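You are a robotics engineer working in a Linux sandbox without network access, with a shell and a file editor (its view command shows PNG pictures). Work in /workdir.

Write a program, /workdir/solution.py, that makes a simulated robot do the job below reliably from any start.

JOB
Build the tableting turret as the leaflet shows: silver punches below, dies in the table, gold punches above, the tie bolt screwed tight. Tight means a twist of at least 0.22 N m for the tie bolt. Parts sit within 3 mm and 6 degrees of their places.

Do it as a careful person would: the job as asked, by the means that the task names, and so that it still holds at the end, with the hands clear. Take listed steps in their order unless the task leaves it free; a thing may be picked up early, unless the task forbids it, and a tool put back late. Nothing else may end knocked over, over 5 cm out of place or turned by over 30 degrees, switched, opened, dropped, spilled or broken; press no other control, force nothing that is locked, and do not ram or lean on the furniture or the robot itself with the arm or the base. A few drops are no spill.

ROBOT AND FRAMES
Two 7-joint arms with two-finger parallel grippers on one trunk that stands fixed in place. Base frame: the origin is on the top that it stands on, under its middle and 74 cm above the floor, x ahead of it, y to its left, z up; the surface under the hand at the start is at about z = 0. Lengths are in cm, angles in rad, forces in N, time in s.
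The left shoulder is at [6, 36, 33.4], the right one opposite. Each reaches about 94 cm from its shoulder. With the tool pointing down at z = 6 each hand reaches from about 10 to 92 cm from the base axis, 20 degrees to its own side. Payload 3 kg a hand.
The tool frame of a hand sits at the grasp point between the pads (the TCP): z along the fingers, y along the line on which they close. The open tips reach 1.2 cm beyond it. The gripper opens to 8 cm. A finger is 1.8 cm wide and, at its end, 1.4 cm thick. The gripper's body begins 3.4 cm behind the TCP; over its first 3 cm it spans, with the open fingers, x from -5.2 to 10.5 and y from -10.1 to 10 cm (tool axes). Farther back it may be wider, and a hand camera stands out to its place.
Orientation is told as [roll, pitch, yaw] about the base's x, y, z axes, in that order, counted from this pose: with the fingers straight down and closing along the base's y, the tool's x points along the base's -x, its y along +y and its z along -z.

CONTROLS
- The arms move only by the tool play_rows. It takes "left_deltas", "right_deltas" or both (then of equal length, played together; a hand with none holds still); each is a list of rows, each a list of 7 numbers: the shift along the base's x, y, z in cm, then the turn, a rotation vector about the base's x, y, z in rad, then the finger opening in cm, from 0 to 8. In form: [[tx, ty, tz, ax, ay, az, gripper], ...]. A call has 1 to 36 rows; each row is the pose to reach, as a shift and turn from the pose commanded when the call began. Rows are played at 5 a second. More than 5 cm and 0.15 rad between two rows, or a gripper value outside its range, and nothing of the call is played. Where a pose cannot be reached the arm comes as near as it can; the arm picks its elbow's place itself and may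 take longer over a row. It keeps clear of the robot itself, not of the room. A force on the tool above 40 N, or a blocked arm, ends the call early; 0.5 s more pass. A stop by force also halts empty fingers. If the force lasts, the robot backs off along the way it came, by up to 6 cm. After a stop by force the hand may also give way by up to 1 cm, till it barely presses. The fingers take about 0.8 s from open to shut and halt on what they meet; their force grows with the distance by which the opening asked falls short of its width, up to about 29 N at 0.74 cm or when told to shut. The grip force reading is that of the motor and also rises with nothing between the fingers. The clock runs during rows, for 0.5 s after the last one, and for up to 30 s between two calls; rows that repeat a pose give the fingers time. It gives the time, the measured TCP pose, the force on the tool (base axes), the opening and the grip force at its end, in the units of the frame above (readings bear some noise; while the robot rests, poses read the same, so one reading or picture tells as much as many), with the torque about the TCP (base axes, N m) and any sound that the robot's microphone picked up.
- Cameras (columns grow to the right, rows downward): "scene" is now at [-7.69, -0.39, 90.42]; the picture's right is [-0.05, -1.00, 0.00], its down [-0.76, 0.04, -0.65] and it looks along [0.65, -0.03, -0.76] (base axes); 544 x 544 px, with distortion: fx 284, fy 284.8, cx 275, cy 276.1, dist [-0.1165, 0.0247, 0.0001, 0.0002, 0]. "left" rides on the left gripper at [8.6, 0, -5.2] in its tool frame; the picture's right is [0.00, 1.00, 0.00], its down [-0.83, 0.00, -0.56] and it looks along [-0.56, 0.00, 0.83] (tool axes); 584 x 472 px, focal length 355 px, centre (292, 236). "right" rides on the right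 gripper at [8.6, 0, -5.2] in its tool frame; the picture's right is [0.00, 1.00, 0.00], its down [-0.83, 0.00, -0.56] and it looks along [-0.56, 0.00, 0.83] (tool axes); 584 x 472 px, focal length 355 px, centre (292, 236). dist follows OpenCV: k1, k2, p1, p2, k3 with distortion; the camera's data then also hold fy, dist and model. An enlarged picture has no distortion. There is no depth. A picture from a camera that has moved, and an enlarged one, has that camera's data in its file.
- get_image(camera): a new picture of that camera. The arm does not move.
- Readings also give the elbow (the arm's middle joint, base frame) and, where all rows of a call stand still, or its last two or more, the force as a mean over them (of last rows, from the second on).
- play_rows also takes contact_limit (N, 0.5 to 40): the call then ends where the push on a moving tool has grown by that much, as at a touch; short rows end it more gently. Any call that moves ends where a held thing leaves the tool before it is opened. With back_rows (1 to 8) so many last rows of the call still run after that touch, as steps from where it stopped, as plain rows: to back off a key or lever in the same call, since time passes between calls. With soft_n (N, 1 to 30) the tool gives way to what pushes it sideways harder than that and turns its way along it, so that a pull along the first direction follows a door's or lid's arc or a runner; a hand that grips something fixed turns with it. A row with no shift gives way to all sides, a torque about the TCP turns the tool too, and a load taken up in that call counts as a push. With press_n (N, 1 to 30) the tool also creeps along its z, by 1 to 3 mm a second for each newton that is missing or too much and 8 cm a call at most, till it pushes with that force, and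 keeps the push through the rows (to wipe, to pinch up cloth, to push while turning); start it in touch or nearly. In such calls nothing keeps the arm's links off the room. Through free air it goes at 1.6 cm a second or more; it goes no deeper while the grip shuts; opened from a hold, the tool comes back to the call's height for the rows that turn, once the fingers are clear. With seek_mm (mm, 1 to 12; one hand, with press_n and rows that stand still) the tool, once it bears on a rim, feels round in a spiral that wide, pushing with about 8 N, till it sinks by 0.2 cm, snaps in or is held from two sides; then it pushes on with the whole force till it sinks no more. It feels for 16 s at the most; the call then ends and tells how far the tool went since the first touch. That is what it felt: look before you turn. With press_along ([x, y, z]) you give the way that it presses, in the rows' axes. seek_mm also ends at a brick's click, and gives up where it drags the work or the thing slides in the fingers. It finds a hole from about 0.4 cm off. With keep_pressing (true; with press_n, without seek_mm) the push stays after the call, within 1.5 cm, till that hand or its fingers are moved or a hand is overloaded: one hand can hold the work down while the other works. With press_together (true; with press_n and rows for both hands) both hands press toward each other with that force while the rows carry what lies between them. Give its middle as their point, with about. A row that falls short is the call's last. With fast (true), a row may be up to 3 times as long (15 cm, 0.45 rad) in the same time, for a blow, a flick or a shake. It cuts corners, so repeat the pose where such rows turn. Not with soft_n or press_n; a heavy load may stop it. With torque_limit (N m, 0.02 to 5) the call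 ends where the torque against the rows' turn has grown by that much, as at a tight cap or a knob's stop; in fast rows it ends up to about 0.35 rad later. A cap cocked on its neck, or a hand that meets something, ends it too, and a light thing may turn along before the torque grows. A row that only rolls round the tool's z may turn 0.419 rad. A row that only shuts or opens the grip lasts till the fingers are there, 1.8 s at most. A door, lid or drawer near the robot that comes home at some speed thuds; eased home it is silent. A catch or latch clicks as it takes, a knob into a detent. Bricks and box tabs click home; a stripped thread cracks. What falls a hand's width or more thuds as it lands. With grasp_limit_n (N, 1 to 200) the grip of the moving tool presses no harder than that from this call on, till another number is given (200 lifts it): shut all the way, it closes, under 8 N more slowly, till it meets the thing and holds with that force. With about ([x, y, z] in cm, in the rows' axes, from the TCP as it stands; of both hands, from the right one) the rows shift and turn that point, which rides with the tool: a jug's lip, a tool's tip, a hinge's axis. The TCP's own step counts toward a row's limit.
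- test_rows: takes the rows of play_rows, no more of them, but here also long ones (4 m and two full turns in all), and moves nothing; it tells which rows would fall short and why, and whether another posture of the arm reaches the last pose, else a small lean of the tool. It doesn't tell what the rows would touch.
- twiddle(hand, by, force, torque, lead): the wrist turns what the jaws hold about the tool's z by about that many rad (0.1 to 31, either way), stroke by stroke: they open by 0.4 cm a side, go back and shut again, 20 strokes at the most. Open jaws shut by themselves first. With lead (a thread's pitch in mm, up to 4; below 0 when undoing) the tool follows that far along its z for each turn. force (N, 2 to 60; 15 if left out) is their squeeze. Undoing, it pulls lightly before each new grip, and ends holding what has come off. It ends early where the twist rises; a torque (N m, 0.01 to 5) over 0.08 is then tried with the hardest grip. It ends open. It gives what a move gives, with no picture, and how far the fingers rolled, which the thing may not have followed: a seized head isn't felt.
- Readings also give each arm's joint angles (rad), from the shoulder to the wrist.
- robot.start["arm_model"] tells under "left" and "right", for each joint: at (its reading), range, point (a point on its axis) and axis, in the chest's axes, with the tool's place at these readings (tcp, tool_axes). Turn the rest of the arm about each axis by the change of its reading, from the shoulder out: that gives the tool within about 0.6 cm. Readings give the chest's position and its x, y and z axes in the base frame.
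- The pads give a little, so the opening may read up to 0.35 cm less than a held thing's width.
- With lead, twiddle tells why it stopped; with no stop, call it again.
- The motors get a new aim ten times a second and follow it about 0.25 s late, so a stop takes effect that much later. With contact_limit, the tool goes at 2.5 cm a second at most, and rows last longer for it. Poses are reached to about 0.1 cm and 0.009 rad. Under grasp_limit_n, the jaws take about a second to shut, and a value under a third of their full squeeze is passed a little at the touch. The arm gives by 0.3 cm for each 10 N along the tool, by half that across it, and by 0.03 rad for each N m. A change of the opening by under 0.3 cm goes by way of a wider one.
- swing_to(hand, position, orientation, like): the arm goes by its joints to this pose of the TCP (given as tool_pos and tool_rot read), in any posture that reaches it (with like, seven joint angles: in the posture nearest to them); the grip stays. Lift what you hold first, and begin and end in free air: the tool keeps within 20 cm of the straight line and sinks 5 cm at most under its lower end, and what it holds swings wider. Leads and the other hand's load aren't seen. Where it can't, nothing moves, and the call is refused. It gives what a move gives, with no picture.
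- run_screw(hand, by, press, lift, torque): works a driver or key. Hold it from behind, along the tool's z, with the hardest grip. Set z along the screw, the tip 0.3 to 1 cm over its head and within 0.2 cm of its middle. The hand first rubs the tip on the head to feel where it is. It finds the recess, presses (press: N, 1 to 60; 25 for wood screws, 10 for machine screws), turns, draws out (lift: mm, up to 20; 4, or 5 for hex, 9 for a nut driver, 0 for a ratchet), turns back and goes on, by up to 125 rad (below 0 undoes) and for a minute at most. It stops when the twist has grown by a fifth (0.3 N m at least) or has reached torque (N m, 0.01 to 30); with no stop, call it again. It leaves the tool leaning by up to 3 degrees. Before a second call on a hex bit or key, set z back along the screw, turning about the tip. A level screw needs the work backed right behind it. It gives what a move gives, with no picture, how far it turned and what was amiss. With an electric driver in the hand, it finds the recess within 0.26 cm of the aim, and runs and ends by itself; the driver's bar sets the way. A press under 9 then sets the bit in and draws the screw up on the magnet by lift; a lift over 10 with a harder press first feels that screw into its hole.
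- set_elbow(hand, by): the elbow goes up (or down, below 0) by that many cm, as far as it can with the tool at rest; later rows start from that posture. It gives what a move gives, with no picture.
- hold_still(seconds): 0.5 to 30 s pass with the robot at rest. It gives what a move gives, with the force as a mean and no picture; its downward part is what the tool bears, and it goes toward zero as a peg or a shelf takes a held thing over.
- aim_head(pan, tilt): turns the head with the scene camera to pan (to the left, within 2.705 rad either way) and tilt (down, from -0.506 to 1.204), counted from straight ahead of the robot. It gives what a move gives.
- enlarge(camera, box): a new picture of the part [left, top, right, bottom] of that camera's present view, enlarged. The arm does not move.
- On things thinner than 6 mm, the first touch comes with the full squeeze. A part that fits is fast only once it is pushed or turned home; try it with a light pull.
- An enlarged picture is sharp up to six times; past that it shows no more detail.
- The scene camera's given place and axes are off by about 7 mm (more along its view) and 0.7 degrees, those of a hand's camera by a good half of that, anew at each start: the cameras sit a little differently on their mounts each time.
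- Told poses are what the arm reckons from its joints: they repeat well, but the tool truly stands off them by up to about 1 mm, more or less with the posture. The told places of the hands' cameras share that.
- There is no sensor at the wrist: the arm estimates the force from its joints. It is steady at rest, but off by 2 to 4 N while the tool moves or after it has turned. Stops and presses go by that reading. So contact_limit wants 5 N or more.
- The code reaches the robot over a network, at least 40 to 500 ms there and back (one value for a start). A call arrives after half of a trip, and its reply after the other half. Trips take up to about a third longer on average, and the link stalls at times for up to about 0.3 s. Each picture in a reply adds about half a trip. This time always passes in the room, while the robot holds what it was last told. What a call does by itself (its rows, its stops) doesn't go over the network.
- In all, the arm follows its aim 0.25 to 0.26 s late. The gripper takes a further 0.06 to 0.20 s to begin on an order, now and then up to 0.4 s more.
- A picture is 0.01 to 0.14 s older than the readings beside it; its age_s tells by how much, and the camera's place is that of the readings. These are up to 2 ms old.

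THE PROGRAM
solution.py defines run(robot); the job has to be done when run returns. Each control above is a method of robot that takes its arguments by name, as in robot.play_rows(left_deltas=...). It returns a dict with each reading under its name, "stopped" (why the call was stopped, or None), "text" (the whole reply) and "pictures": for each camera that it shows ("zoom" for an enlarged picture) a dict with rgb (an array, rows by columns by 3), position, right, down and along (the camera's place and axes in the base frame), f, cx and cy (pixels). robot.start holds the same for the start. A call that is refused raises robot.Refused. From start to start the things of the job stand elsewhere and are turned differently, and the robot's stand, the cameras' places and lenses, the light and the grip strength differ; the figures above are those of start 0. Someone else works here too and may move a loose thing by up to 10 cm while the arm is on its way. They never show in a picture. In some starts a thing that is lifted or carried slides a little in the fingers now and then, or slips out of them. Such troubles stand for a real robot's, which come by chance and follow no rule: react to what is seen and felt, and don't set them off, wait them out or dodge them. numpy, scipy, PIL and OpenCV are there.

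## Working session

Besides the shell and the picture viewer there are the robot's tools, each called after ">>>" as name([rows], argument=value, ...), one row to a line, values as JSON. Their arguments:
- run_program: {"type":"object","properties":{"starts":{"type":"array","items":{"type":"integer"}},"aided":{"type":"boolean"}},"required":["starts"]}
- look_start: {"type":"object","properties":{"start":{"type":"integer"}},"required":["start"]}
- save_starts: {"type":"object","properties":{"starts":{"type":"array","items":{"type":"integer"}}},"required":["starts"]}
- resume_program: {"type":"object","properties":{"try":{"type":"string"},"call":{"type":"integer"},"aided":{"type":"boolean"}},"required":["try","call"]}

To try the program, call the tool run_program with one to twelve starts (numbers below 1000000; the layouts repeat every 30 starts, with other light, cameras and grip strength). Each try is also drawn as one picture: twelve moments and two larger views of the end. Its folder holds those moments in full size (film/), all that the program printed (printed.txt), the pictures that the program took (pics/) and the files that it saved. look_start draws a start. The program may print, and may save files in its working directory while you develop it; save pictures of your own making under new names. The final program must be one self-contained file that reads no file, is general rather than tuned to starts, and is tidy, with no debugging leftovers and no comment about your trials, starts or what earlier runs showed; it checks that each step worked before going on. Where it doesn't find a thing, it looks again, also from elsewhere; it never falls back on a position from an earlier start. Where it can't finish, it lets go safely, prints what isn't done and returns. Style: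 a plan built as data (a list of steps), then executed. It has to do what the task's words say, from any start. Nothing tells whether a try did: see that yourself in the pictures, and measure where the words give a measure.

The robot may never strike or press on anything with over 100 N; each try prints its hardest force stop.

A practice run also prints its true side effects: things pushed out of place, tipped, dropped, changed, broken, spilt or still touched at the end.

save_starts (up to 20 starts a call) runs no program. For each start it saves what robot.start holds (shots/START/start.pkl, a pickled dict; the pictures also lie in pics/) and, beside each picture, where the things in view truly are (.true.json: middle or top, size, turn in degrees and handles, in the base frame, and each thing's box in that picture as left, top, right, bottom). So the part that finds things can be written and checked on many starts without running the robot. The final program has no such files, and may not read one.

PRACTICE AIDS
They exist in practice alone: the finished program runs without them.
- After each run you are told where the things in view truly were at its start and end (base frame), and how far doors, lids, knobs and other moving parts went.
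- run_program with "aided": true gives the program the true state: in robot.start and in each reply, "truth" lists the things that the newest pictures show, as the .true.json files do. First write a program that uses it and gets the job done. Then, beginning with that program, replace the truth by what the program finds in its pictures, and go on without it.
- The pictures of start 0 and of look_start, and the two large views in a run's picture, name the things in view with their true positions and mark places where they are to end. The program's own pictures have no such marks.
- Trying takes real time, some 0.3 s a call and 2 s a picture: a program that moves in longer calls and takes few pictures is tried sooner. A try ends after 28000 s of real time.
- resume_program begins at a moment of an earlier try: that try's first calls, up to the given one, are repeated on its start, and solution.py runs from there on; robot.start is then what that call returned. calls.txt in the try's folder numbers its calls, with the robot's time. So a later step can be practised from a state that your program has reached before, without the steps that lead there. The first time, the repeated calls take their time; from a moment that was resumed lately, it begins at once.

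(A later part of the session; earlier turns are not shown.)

View /workdir/my/sheet0.png

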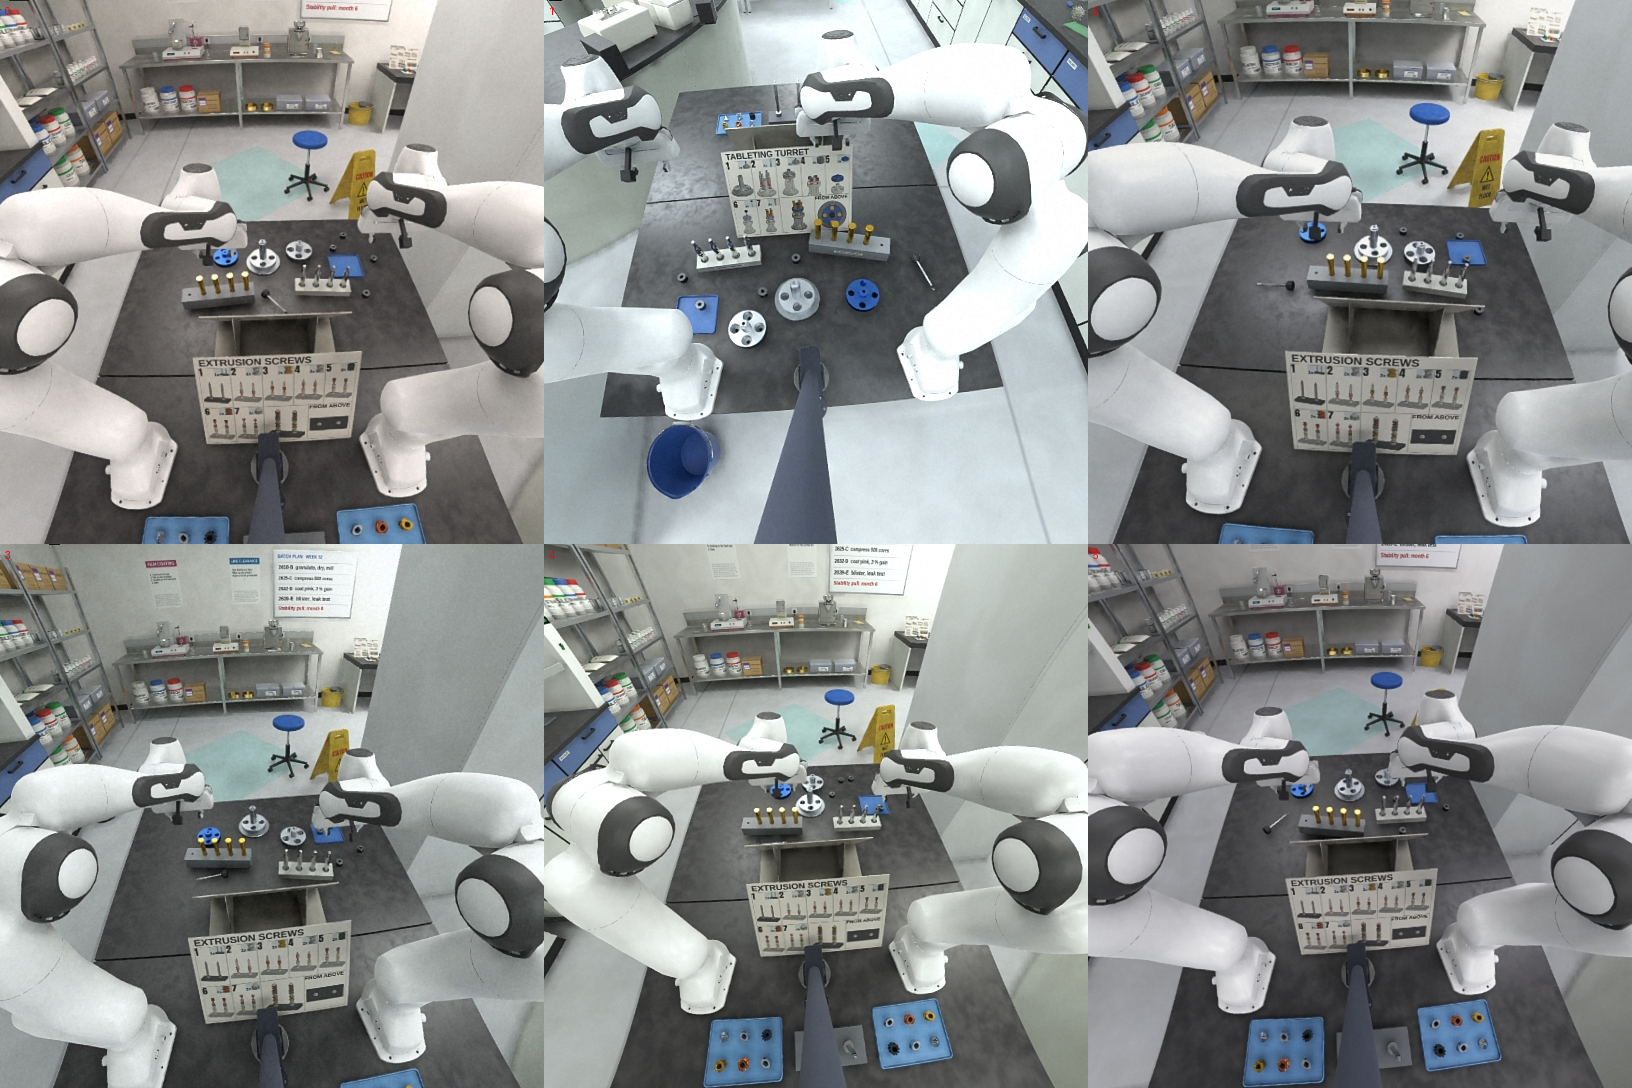

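```bash
cd /workdir; cat > solution.py <<'E'
import numpy as np, time
def run(robot):
    print(dir(robot))
    r=robot.play_rows(right_deltas=[[0,-4*i,1*i,0,0,0,8] for i in range(1,9)])
    print(r.keys(), r['text'], r['pictures'].keys())
    r=robot.enlarge(camera='scene',box=[170,140,250,220])
    print(r.keys(), r['text'], {k:(v if k!='rgb' else v.shape) for k,v in r['pictures']['zoom'].items()})
    robot.enlarge(camera='scene',box=[240,140,320,220])
    robot.enlarge(camera='scene',box=[170,120,320,270])
    robot.enlarge(camera='scene',box=[180,190,280,245])
    robot.enlarge(camera='scene',box=[180,265,280,355])
    robot.enlarge(camera='scene',box=[290,240,400,320])
    r=robot.get_image(camera='right')
    print(r.keys(), r['text'])
E
```

```text
(no output)
```

>>> run_program(starts=[1], aided=true)

```text
start 1: the program ran to its end; ended at 5 s after 8 calls; force stops 0; side effects: none; picture: runs/004_start1/film.png
truly, at the start (base frame, cm): turret base middle [25.5, 3.0, 6.6], turned -90.0 degrees; die table middle [16.1, 18.7, 3.9], turned -91.0 degrees; punch guide middle [24.9, -18.3, 2.2], turned -100.0 degrees; lower punch middle [41.5, 34.3, 7.5], turned -87.0 degrees; ring die middle [40.2, 2.8, 1.1], turned 176.0 degrees; upper punch middle [45.9, -5.3, 7.5], turned -102.0 degrees; lower punch middle [41.8, 28.8, 7.5], turned -87.0 degrees; ring die middle [25.1, 34.6, 1.5], turned 137.0 degrees; upper punch middle [44.7, -10.7, 7.5], turned -102.0 degrees; lower punch middle [42.1, 23.3, 7.5], turned -87.0 degrees; ring die middle [28.4, 14.2, 1.1], turned 115.0 degrees; upper punch middle [43.5, -16.1, 7.5], turned -102.0 degrees; lower punch middle [42.5, 17.9, 7.5], turned -87.0 degrees; ring die middle [35.8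, 42.3, 1.1], turned 82.0 degrees; upper punch middle [42.3, -21.4, 7.5], turned -102.0 degrees; tie bolt middle [31.5, -40.8, 1.2], turned 117.0 degrees
truly, at the end (base frame, cm): turret base middle [25.5, 3.0, 6.6], turned -90.0 degrees; die table middle [16.1, 18.7, 3.9], turned -91.0 degrees; punch guide middle [24.9, -18.3, 2.2], turned -100.0 degrees; lower punch middle [41.5, 34.3, 7.5], turned -87.0 degrees; ring die middle [40.2, 2.8, 1.1], turned 176.0 degrees; upper punch middle [45.9, -5.3, 7.5], turned -102.0 degrees; lower punch middle [41.8, 28.8, 7.5], turned -87.0 degrees; ring die middle [25.1, 34.6, 1.5], turned 137.0 degrees; upper punch middle [44.7, -10.7, 7.5], turned -102.0 degrees; lower punch middle [42.1, 23.3, 7.5], turned -87.0 degrees; ring die middle [28.4, 14.2, 1.1], turned 115.0 degrees; upper punch middle [43.5, -16.1, 7.5], turned -102.0 degrees; lower punch middle [42.5, 17.9, 7.5], turned -87.0 degrees; ring die middle [35.8, 42.3, 1.1], turned 82.0 degrees; upper punch middle [42.3, -21.4, 7.5], turned -102.0 degrees; tie bolt middle [31.5, -40.8, 1.2], turned 117.0 degrees
['Refused', '__class__', '__delattr__', '__dict__', '__dir__', '__doc__', '__eq__', '__firstlineno__', '__format__', '__ge__', '__getattr__', '__getattribute__', '__getstate__', '__gt__', '__hash__', '__init__', '__init_subclass__', '__le__', '__lt__', '__module__', '__ne__', '__new__', '__reduce__', '__reduce_ex__', '__repr__', '__setattr__', '__sizeof__', '__static_attributes__', '__str__', '__subclasshook__', '__weakref__', '_answer', '_n', 'start']
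dict_keys(['stopped', 'text', 'time', 'left_tool_pos', 'left_tool_rot', 'left_contact_force', 'left_moment', 'left_width', 'left_grip_force', 'left_joint angles', 'left_elbow', 'right_tool_pos', 'right_tool_rot', 'right_contact_force', 'right_moment', 'right_width', 'right_grip_force', 'right_joint angles', 'right_elbow', "right joints allow a turn about the tool's z of", 'chest position', 'chest axes', 'head pan, tilt', 'truth', 'pictures']) time: 2.3
left_tool_pos: [52.08, 39.79, 35.0]
left_tool_rot: [0.0, 0.0, 0.0]
left_contact_force: [0.2, -0.4, -0.2]
left_moment: [0.05, 0.05, 0.0]
left_width: 7.99
left_grip_force: 0.3
left_joint angles: [-0.08, -0.271, -0.002, 2.32, 0.0, 1.093, -0.082]
left_elbow: [5.51, 36.02, 66.09]
right_tool_pos: [60.48, -42.61, 40.32]
right_tool_rot: [0.002, 0.0, 0.0]
right_contact_force: [1.2, 1.1, -1.1]
right_moment: [-0.24, 0.24, -0.21]
right_width: 7.99
right_grip_force: 0.0
right_joint angles: [0.047, -0.037, -0.166, 1.929, -0.003, 1.251, -0.119]
right_elbow: [13.01, -37.0, 65.3]
right joints allow a turn about the tool's z of: [2.094, -3.491]
chest position: [0.0, 0.0, 33.4]
chest axes: [[1.0, -0.0002, 0.0], [0.0002, 1.0, 0.0], [0.0, 0.0, 1.0]]
head pan, tilt: [-0.075, 1.124] dict_keys([])
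dict_keys(['stopped', 'text', '6.38 times; it has an f, cx and cy of its own', 'truth', 'pictures']) 6.38 times; it has an f, cx and cy of its own {'position': array([-9.52, -0.49, 88.43]), 'right': array([-0.0747, -0.9972,  0.    ]), 'down': array([-0.899 ,  0.0673, -0.4327]), 'along': array([ 0.4314, -0.0323, -0.9016]), 'f': 1835.4, 'cx': 701.5, 'cy': 902.8, 'age_s': 0.095, 'rgb': (544, 544, 3)}
dict_keys(['stopped', 'text', 'taken', 'truth', 'pictures']) taken
```

```bash
cd /workdir/runs/004_start1; ls . pics film; cat calls.txt; cat > /workdir/my/mont.py <<'E'
import sys
from PIL import Image, ImageDraw
def mont(files,out,cols=3,scale=1.0):
    ims=[Image.open(f).convert('RGB') for f in files]
    ims=[i.resize((int(i.width*scale),int(i.height*scale)),Image.LANCZOS) for i in ims]
    w=max(i.width for i in ims);h=max(i.height for i in ims)
    rows=(len(ims)+cols-1)//cols
    M=Image.new('RGB',(w*cols,h*rows))
    for k,(i,f) in enumerate(zip(ims,files)):
        ImageDraw.Draw(i).text((3,3),f.split('/')[-1],fill='red')
        M.paste(i,(w*(k%cols),h*(k//cols)))
    M.save(out)
if __name__=='__main__':
    mont(sys.argv[4:],sys.argv[1],int(sys.argv[2]),float(sys.argv[3]))
E
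python3 /workdir/my/mont.py /workdir/my/m.png 3 1 pics/*zoom.png
```

```text
.:
calls.txt
film
film.png
pics
printed.txt
solution.py

film:
00_0s.png
01_0s.png
02_0s.png
03_0s.png
04_0s.png
05_0s.png
06_5s.png
07_5s.png
08_5s.png
09_5s.png
10_5s.png
11_5s.png

pics:
000_left.json
000_left.png
000_right.json
000_right.png
000_scene.json
000_scene.png
002_zoom.json
002_zoom.png
003_zoom.json
003_zoom.png
004_zoom.json
004_zoom.png
005_zoom.json
005_zoom.png
006_zoom.json
006_zoom.png
007_zoom.json
007_zoom.png
008_right.json
008_right.png
1 2.3 s play_rows
2 2.5 s enlarge
3 2.9 s enlarge
4 3.3 s enlarge
5 3.6 s enlarge
6 4.1 s enlarge
7 4.4 s enlarge
8 4.8 s get_image
```

View /workdir/my/m.png

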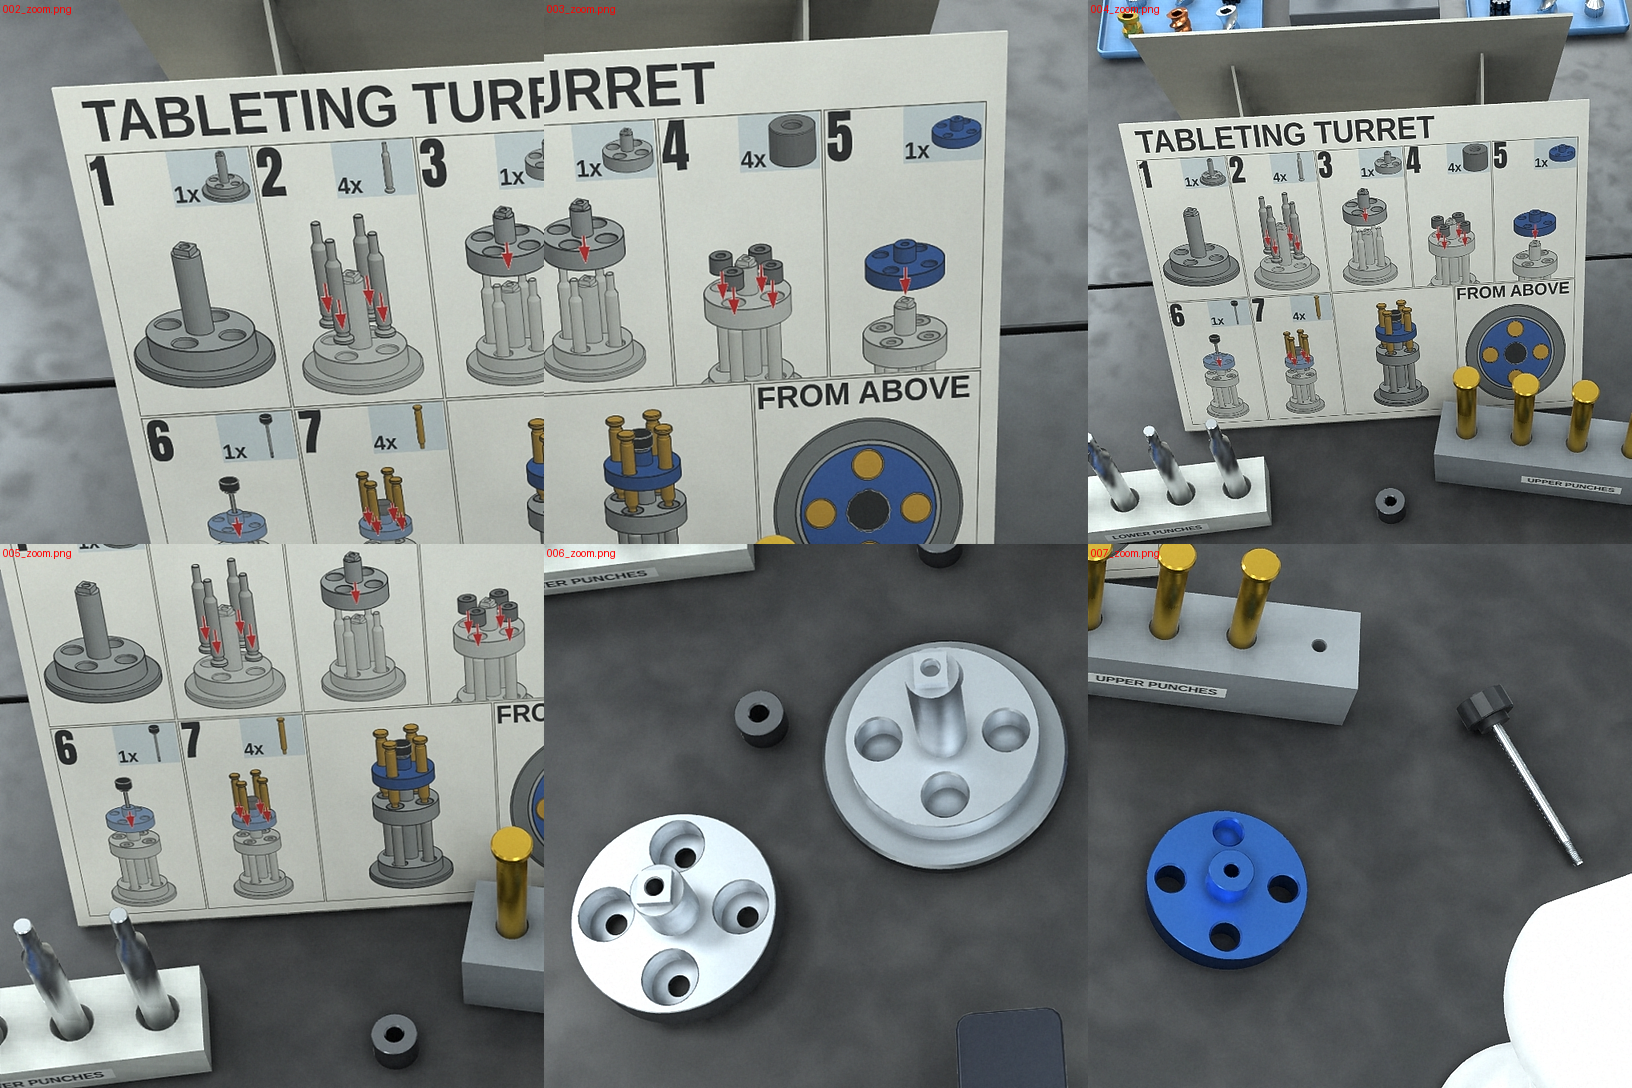

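```bash
cd /workdir; cat > my/xlib.py <<'E'
import numpy as np, time, pickle
from scipy.spatial.transform import Rotation as Rot
DOWN=np.diag([-1.,1,-1])
def rpy(r,p,y): return Rot.from_euler('xyz',[r,p,y]).as_matrix()@DOWN
class X:
    def __init__(s,robot):
        s.r=robot; s.st=robot.start; s.grip={'left':s.st['left_width'],'right':s.st['right_width']}; s.log=[]
    def pose(s,h): return np.array(s.st[h+'_tool_pos']),rpy(*s.st[h+'_tool_rot'])
    def rows(s,h,p,R,step=4,rstep=0.12,hold=0):
        p0,R0=s.pose(h); d=np.array(p)-p0; w=Rot.from_matrix(R@R0.T).as_rotvec()
        n=int(max(1,np.ceil(np.linalg.norm(d)/step),np.ceil(np.linalg.norm(w)/rstep)))
        rows=[[*map(float,d*k/n),*map(float,w*k/n),float(s.grip[h])] for k in range(1,n+1)]
        return rows+[rows[-1]]*hold
    def move(s,h,p,R=None,step=4,grip=None,hold=0,rstep=0.12,**kw):
        if R is None: R=s.pose(h)[1]
        if grip is not None: s.grip[h]=grip
        s.st=s.r.play_rows(**{h+'_deltas':s.rows(h,p,R,step,rstep,hold)},**kw)
        p1,R1=s.pose(h)
        print(s.st['time'],h,'to',np.round(p,2),'err',np.round(p1-p,2),np.round(Rot.from_matrix(R1@R.T).as_rotvec(),3),'F',s.st[h+'_contact_force'],s.st[h+'_moment'],'w',s.st[h+'_width'],s.st[h+'_grip_force'],s.st['stopped'],s.extra(s.st))
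        return s.st
    def extra(s,r):
        return [l for l in r['text'].split('\n') if not l.startswith(('left_','right_','time','chest','head pan','left joints','right joints'))]
    def setgrip(s,h,g,n=2,**kw):
        s.grip[h]=g
        s.st=s.r.play_rows(**{h+'_deltas':[[0,0,0,0,0,0,g]]*n},**kw)
        print(s.st['time'],h,'grip',g,s.st[h+'_width'],s.st[h+'_grip_force'],s.st[h+'_tool_pos'],s.st[h+'_contact_force'],s.st['stopped'],s.extra(s.st))
    def keep(s,tag,cam,r):
        pic=list(r['pictures'].values())[0]
        s.log.append(dict(tag=tag,cam=cam,pic=pic,st={k:v for k,v in s.st.items() if k!='pictures'},truth=r.get('truth')))
        return pic
    def img(s,cam,tag=''):
        s.last=s.keep(tag,cam,s.r.get_image(camera=cam)); return s.last
    def zoom(s,cam,P,rad,tag=''):
        c=s.r.start['pictures'][cam]
        p0,R0=np.array(s.r.start[cam+'_tool_pos']),rpy(*s.r.start[cam+'_tool_rot'])
        p,R=s.pose(cam); Q=p0+R0@R.T@(np.array(P)-p)-c['position']
        z=Q@c['along']; u=c['cx']+c['f']*(Q@c['right'])/z; v=c['cy']+c['f']*(Q@c['down'])/z; k=c['f']*rad/z
        box=[int(max(0,u-k)),int(max(0,v-k)),int(min(584,u+k)),int(min(472,v+k))]
        try: return s.keep(tag,cam,s.r.enlarge(camera=cam,box=box))
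        except s.r.Refused as e: print('refused',e,box)
    def view(s,h,P,dist,yaw,pitch):
        R=rpy(0,pitch,yaw)
        cam=np.array(P)-dist*(R@np.array([-.56,0,.83]))
        s.move(h,cam-R@np.array([8.6,0,-5.2]),R)
    def save(s): pickle.dump(s.log,open('log.pkl','wb'))
E
cat my/xlib.py - > solution.py <<'E'
def run(robot):
    x=X(robot)
    x.move('right',[45,-30,38])
    x.move('left',[35,25,38])
    B=[25.5,3,4]
    for yaw,pitch in [(0,0.55),(-1.5,0.55),(-2.9,0.2),(-2.9,-0.3),(-1.5,0.)]:
        x.view('left',B,30,yaw,pitch); x.img('left','base'); x.zoom('left',[25.5,3,5],9,'base'); x.zoom('left',[25.5,3,13],2.5,'basetop')
        x.zoom('left',[16.1,18.7,4],7,'table')
    T=[16.1,18.7,4]
    x.move('left',[40,40,36],rpy(0,0,0))
    x.view('left',[41.8,28.8,12],22,0,0.5);x.zoom('left',[41.8,28.8,10],4,'lower')
    x.view('left',[41.8,28.8,12],22,0,0.0);x.img('left');x.zoom('left',[41.8,28.8,10],6,'lower')
    x.move('left',[45,45,36],rpy(0,0,0))
    x.move('right',[30,-10,36],rpy(0,0,1.0))
    for yaw,pitch in [(1.57,0.3),(2.6,0.1)]:
        x.view('right',T,26,yaw,pitch); x.img('right','table'); x.zoom('right',T,7,'table')
    G=[24.9,-18.3,2.2]
    for yaw,pitch in [(2.6,0.0),(1.57,0.5),(0,0.3),(-1.0,-0.2)]:
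        x.view('right',G,26,yaw,pitch); x.zoom('right',G,7,'guide')
    G=[31.5,-40.8,1.2]
    x.view('right',G,24,0,0.5); x.zoom('right',G,8,'bolt');x.zoom('right',[36,-38.5,1.5],3,'bolt');x.zoom('right',[26.5,-43.3,0.5],3,'bolt')
    x.view('right',[42.3,-21.4,12],22,0,0.0);x.img('right');x.zoom('right',[42.3,-23.4,10],7,'upper')
    x.save()
E
```

```text
(no output)
```

>>> run_program(starts=[1], aided=true)

```text
start 1: the program ran to its end; ended at 67 s after 56 calls; force stops 0; side effects: none; picture: runs/005_start1/film.png
truly, at the start (base frame, cm): turret base middle [25.5, 3.0, 6.6], turned -90.0 degrees; die table middle [16.1, 18.7, 3.9], turned -91.0 degrees; punch guide middle [24.9, -18.3, 2.2], turned -100.0 degrees; lower punch middle [41.5, 34.3, 7.5], turned -87.0 degrees; ring die middle [40.2, 2.8, 1.1], turned 176.0 degrees; upper punch middle [45.9, -5.3, 7.5], turned -102.0 degrees; lower punch middle [41.8, 28.8, 7.5], turned -87.0 degrees; ring die middle [25.1, 34.6, 1.5], turned 137.0 degrees; upper punch middle [44.7, -10.7, 7.5], turned -102.0 degrees; lower punch middle [42.1, 23.3, 7.5], turned -87.0 degrees; ring die middle [28.4, 14.2, 1.1], turned 115.0 degrees; upper punch middle [43.5, -16.1, 7.5], turned -102.0 degrees; lower punch middle [42.5, 17.9, 7.5], turned -87.0 degrees; ring die middle [35.8, 42.3, 1.1], turned 82.0 degrees; upper punch middle [42.3, -21.4, 7.5], turned -102.0 degrees; tie bolt middle [31.5, -40.8, 1.2], turned 117.0 degrees
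truly, at the end (base frame, cm): turret base middle [25.5, 3.0, 6.6], turned -90.0 degrees; die table middle [16.1, 18.7, 3.9], turned -91.0 degrees; lower punch middle [41.5, 34.3, 7.5], turned -87.0 degrees; ring die middle [40.2, 2.8, 1.1], turned 176.0 degrees; upper punch middle [45.9, -5.3, 7.5], turned -102.0 degrees; lower punch middle [41.8, 28.8, 7.5], turned -87.0 degrees; ring die middle [25.1, 34.6, 1.5], turned 137.0 degrees; upper punch middle [44.7, -10.7, 7.5], turned -102.0 degrees; lower punch middle [42.1, 23.3, 7.5], turned -87.0 degrees; ring die middle [28.4, 14.2, 1.1], turned 115.0 degrees; upper punch middle [43.5, -16.1, 7.5], turned -102.0 degrees; lower punch middle [42.5, 17.9, 7.5], turned -87.0 degrees; ring die middle [35.8, 42.3, 1.1], turned 82.0 degrees; upper punch middle [42.3, -21.4, 7.5], turned -102.0 degrees; tie bolt middle [31.5, -40.8, 1.2], turned 117.0 degrees; grey punch block middle [43.5, -16.1, 2.7], turned -102.0 degrees
0.13] w 7.99 0.2 None []
11.4 left to [25.73 -0.3  25.08] err [-0.02  0.06 -0.  ] [-0.001  0.009  0.   ] F [-0.6, -1.4, 0.8] [0.02, 0.0, -0.02] w 7.99 0.0 None []
16.0 left to [29.5   3.99 24.94] err [-0.01 -0.05  0.01] [ 0.002  0.001 -0.001] F [-2.9, -1.6, 0.3] [-0.03, -0.31, 0.21] w 7.99 0.1 None []
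19.3 left to [38.76  6.27 20.4 ] err [0.07 0.01 0.  ] [-0.006  0.001  0.007] F [-2.9, -0.6, -0.1] [-0.22, -0.4, 0.13] w 7.99 0.0 None []
23.9 left to [24.92 11.18 23.7 ] err [-0.06  0.07 -0.04] [0.    0.    0.004] F [-1.1, -1.8, -0.1] [0.11, -0.24, 0.13] w 7.99 0.0 None []
28.8 left to [40 40 36] err [0.01 0.   0.1 ] [-0.007  0.004 -0.002] F [0.4, -0.4, 1.0] [0.01, -0.04, -0.04] w 7.99 0.2 None []
31.2 left to [44.8  28.8  25.24] err [-0.01  0.01 -0.08] [ 0.    -0.005  0.   ] F [1.1, 0.5, 0.3] [0.03, 0.11, 0.1] w 7.99 0.1 None []
34.1 left to [38.08 28.8  25.06] err [ 0.06 -0.13  0.03] [0.002 0.    0.   ] F [0.3, -1.0, 0.0] [0.16, 0.06, -0.03] w 7.99 0.0 None []
36.8 left to [45 45 36] err [-0.06  0.1   0.  ] [ 0.     0.002 -0.002] F [-0.5, -0.2, 0.6] [0.0, -0.3, -0.01] w 7.99 0.1 None []
39.5 right to [ 30 -10  36] err [0.01 0.05 0.02] [-0.004 -0.002 -0.002] F [3.8, -1.1, 0.7] [-0.07, 0.53, -0.06] w 7.99 0.0 None []
42.1 right to [16.1  17.85 21.41] err [ 0.71 -1.4   0.66] [ 0.014 -0.002 -0.03 ] F [3.1, -1.4, 1.9] [0.1, 0.44, -0.18] w 7.99 0.0 None ['right hand out of reach, approached as far as the arm can: row 9 (row 9: the arm would meet the other arm; short by 1.7 cm and 0.035 rad)']
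45.5 right to [19.78 16.49 20.89] err [ 0.06 -0.02  0.06] [ 0.001 -0.002  0.006] F [1.2, -1.9, 3.2] [0.0, 0.37, -0.38] w 7.99 0.0 None []
49.2 right to [ 30.01 -21.37  18.58] err [ 0.   -0.03 -0.02] [-0.001  0.003 -0.005] F [0.6, -1.1, 1.5] [-0.08, 0.34, -0.31] w 7.99 0.1 None []
52.5 right to [ 24.9  -15.68  19.43] err [ 0.01  0.03 -0.03] [-0.001  0.002  0.002] F [2.6, -0.1, 0.7] [-0.26, 0.22, -0.48] w 7.99 0.1 None []
56.4 right to [ 24.05 -18.3   19.61] err [0.01 0.04 0.05] [-0.002 -0.005  0.001] F [-0.2, 0.0, 0.6] [0.08, 0.28, -0.01] w 7.99 0.0 None []
59.5 right to [ 19.99 -10.65  17.07] err [-0.03 -0.09  0.03] [-0.001 -0.001  0.   ] F [0.6, -1.1, -1.0] [0.15, 0.03, -0.07] w 7.99 0.1 None []
63.0 right to [ 34.31 -40.8   16.44] err [ 0.02 -0.01 -0.08] [0.004 0.004 0.001] F [0.0, 1.2, 1.6] [-0.35, 0.08, -0.03] w 7.99 0.1 None []
66.1 right to [ 38.58 -21.4   25.06] err [-0.1   0.11  0.03] [-0.002 -0.002 -0.   ] F [0.6, -0.1, -0.8] [-0.04, 0.23, -0.15] w 7.99 0.0 None []
```

```bash
cd /workdir/runs/005_start1; ls; ls pics/*.png | tr '\n' ' '; python3 /workdir/my/mont.py /workdir/my/m.png 3 1 $(ls pics/*.png | sed -n '4,6p;13,15p')
```

```text
calls.txt
film
film.png
log.pkl
pics
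printed.txt
solution.py
pics/000_left.png pics/000_right.png pics/000_scene.png pics/005_left.png pics/006_zoom.png pics/007_zoom.png pics/008_zoom.png pics/011_left.png pics/012_zoom.png pics/013_zoom.png pics/014_zoom.png pics/016_left.png pics/017_zoom.png pics/019_zoom.png pics/020_zoom.png pics/022_left.png pics/023_zoom.png pics/024_zoom.png pics/025_zoom.png pics/028_left.png pics/029_zoom.png pics/030_zoom.png pics/031_zoom.png pics/035_zoom.png pics/037_left.png pics/038_zoom.png pics/044_right.png pics/045_zoom.png pics/047_right.png pics/048_zoom.png pics/051_zoom.png pics/053_zoom.png pics/056_zoom.png pics/058_zoom.png pics/061_zoom.png pics/062_zoom.png pics/063_zoom.png pics/065_right.png pics/066_zoom.png 
```

View /workdir/my/m.png

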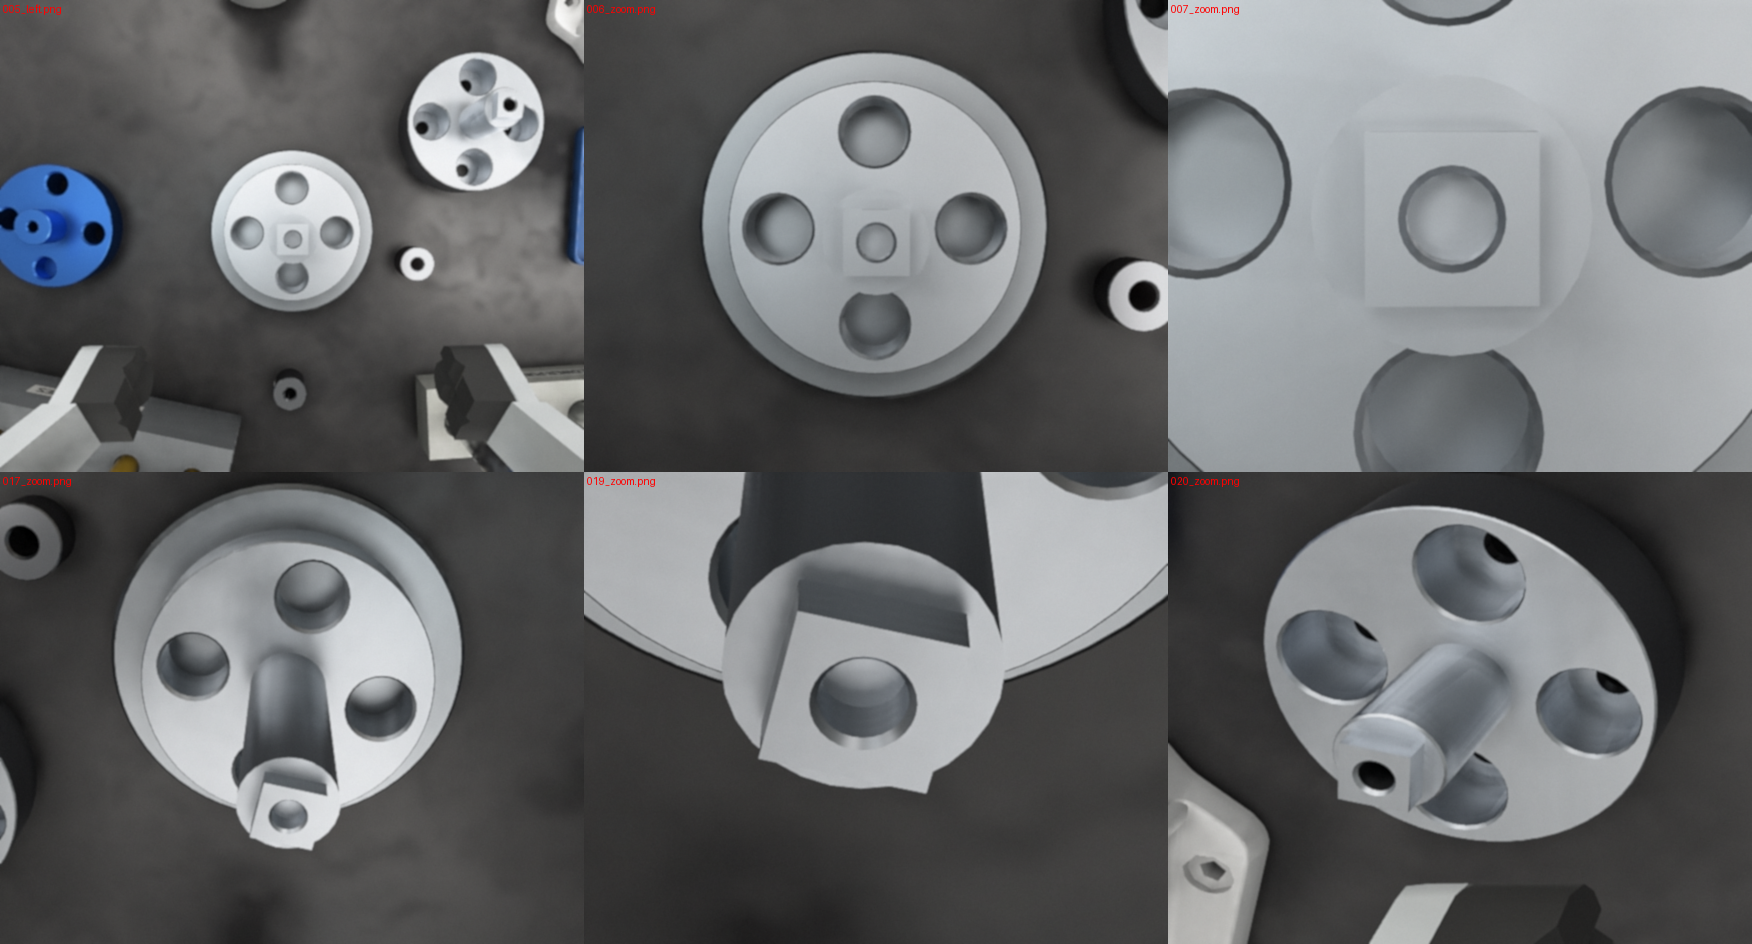

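View /workdir/runs/005_start1/film.png

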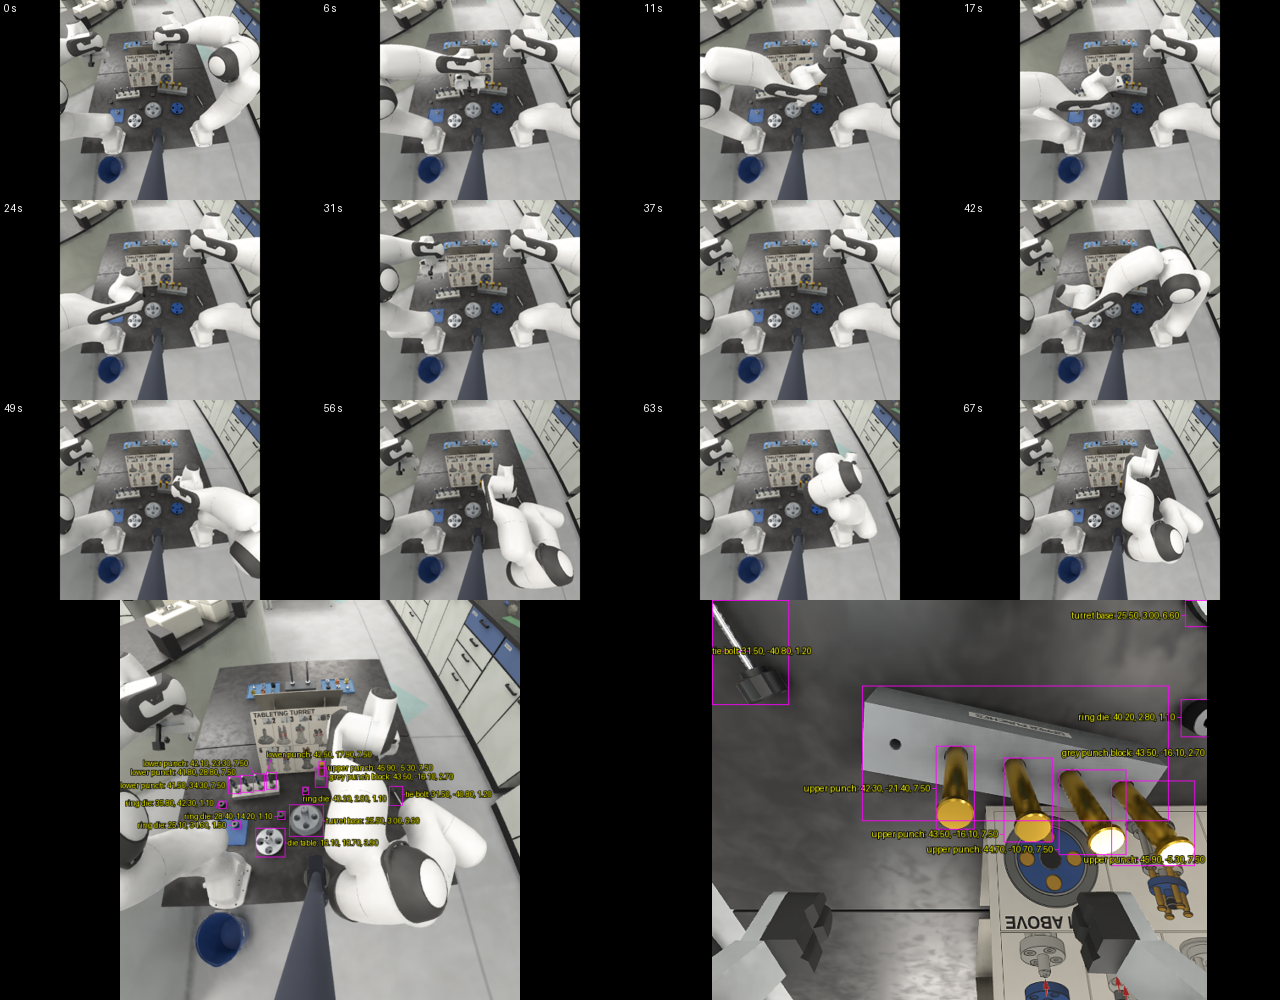

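```bash
cd /workdir/runs/005_start1; python3 /workdir/my/mont.py /workdir/my/m.png 3 1 pics/{035_zoom,037_left,038_zoom,045_zoom,051_zoom,061_zoom,062_zoom,063_zoom,066_zoom}.png
```

```text
(no output)
```

View /workdir/my/m.png

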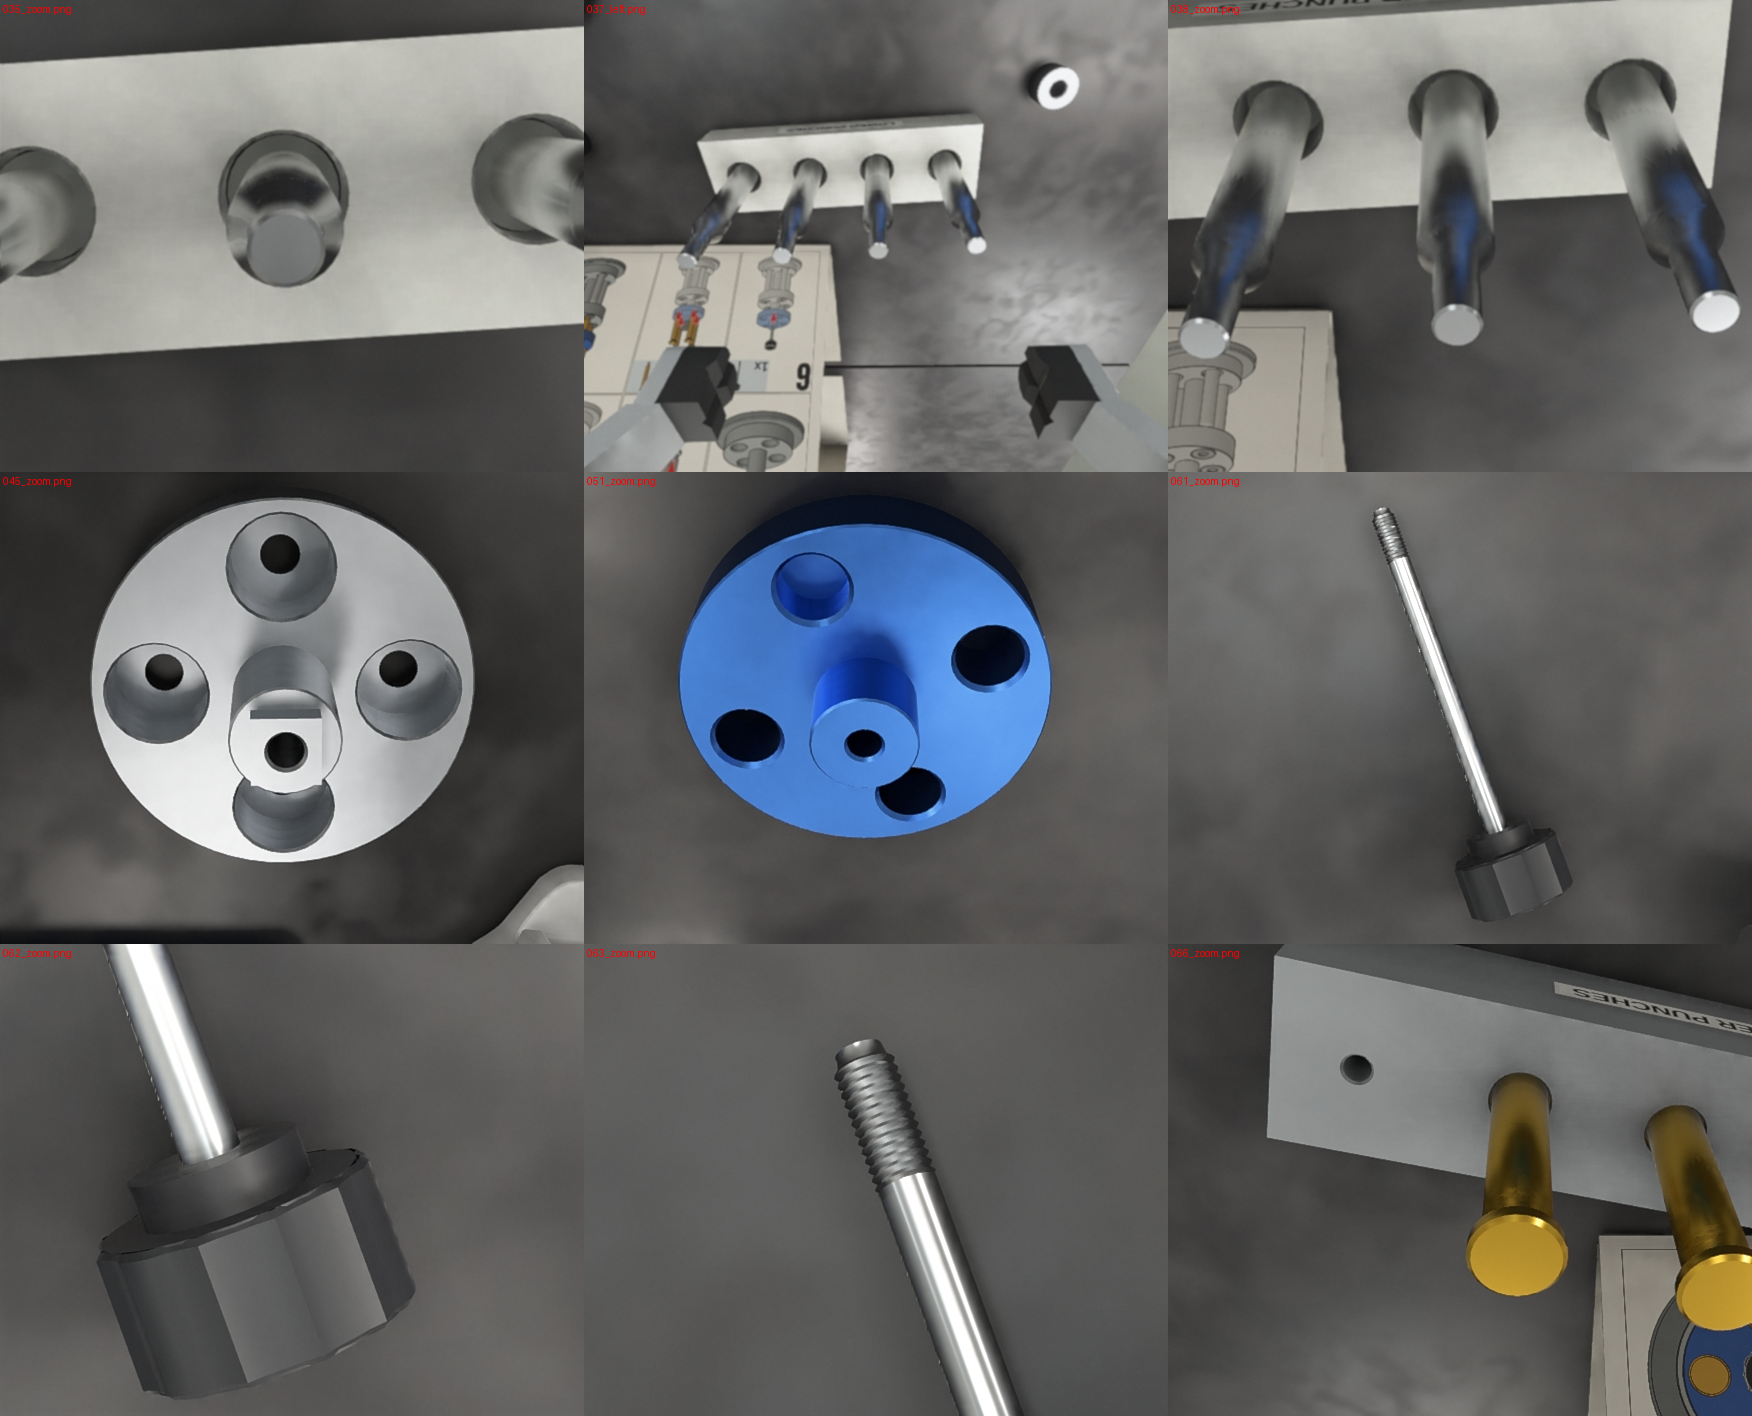

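```bash
cd /workdir; cat my/xlib.py - > solution.py <<'E'
def run(robot):
    x=X(robot)
    x.move('right',[40,-35,38])
    x.move('left',[30,20,30])
    x.setgrip('left',3.0); x.zoom('left',[30,20,30],3.5,'fingers');x.setgrip('left',0.0); x.zoom('left',[30,20,30],2.5,'fingers'); x.setgrip('left',6)
    # right camera looks along +y
    Rr=Rot.from_rotvec([1.2,0,0]).as_matrix()@rpy(0,0,1.571)
    x.move('right',[30,-20,28],Rr)
    x.move('left',[25.5,3,25],rpy(0,0,0)); x.img('right','hand_side'); x.zoom('right',[25.5,3,26],4,'fing_side')
    x.move('left',[25.5,3,25],rpy(0,0,-0.8)); x.zoom('right',[25.5,3,26],4,'fing_45')
    x.move('left',[25.5,3,25],rpy(0,0,-1.571)); x.img('right','hand_front'); x.zoom('right',[25.5,3,26],5,'fing_front')
    x.move('left',[25.5,3,15],rpy(0,0,0))
    x.move('left',[25.5,3,10.8],rpy(0,0,0),hold=2)
    x.setgrip('left',0)
    x.move('left',[25.5,3,12.8],step=0.5,hold=3)
    print([t for t in robot.get_image(camera='left')['truth'] if t['name']=='turret base'])
    x.move('left',[25.5,3,10.8],step=0.5,hold=3)
    x.setgrip('left',6)
    x.move('left',[25.5,3,20])
    x.move('right',[40,-35,38],rpy(0,0,0))
    x.move('left',[24.9,-18.3,20],rpy(0,0,-1))
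    x.move('left',[24.9,-18.3,8],rpy(0,0,-1))
    x.move('left',[24.9,-18.3,3.6],rpy(0,0,-1),hold=2)
    x.setgrip('left',0);x.img('left')
    x.move('left',[24.9,-18.3,25],rpy(0,0,-1),hold=3)
    x.move('left',[30,5,32],rpy(-1.0,0,0),hold=3)
    x.move('right',[30,-20,28],Rr)
    x.img('right'); x.zoom('right',[30,2,30],7,'under guide')
    x.save()
E
```

```text
(no output)
```

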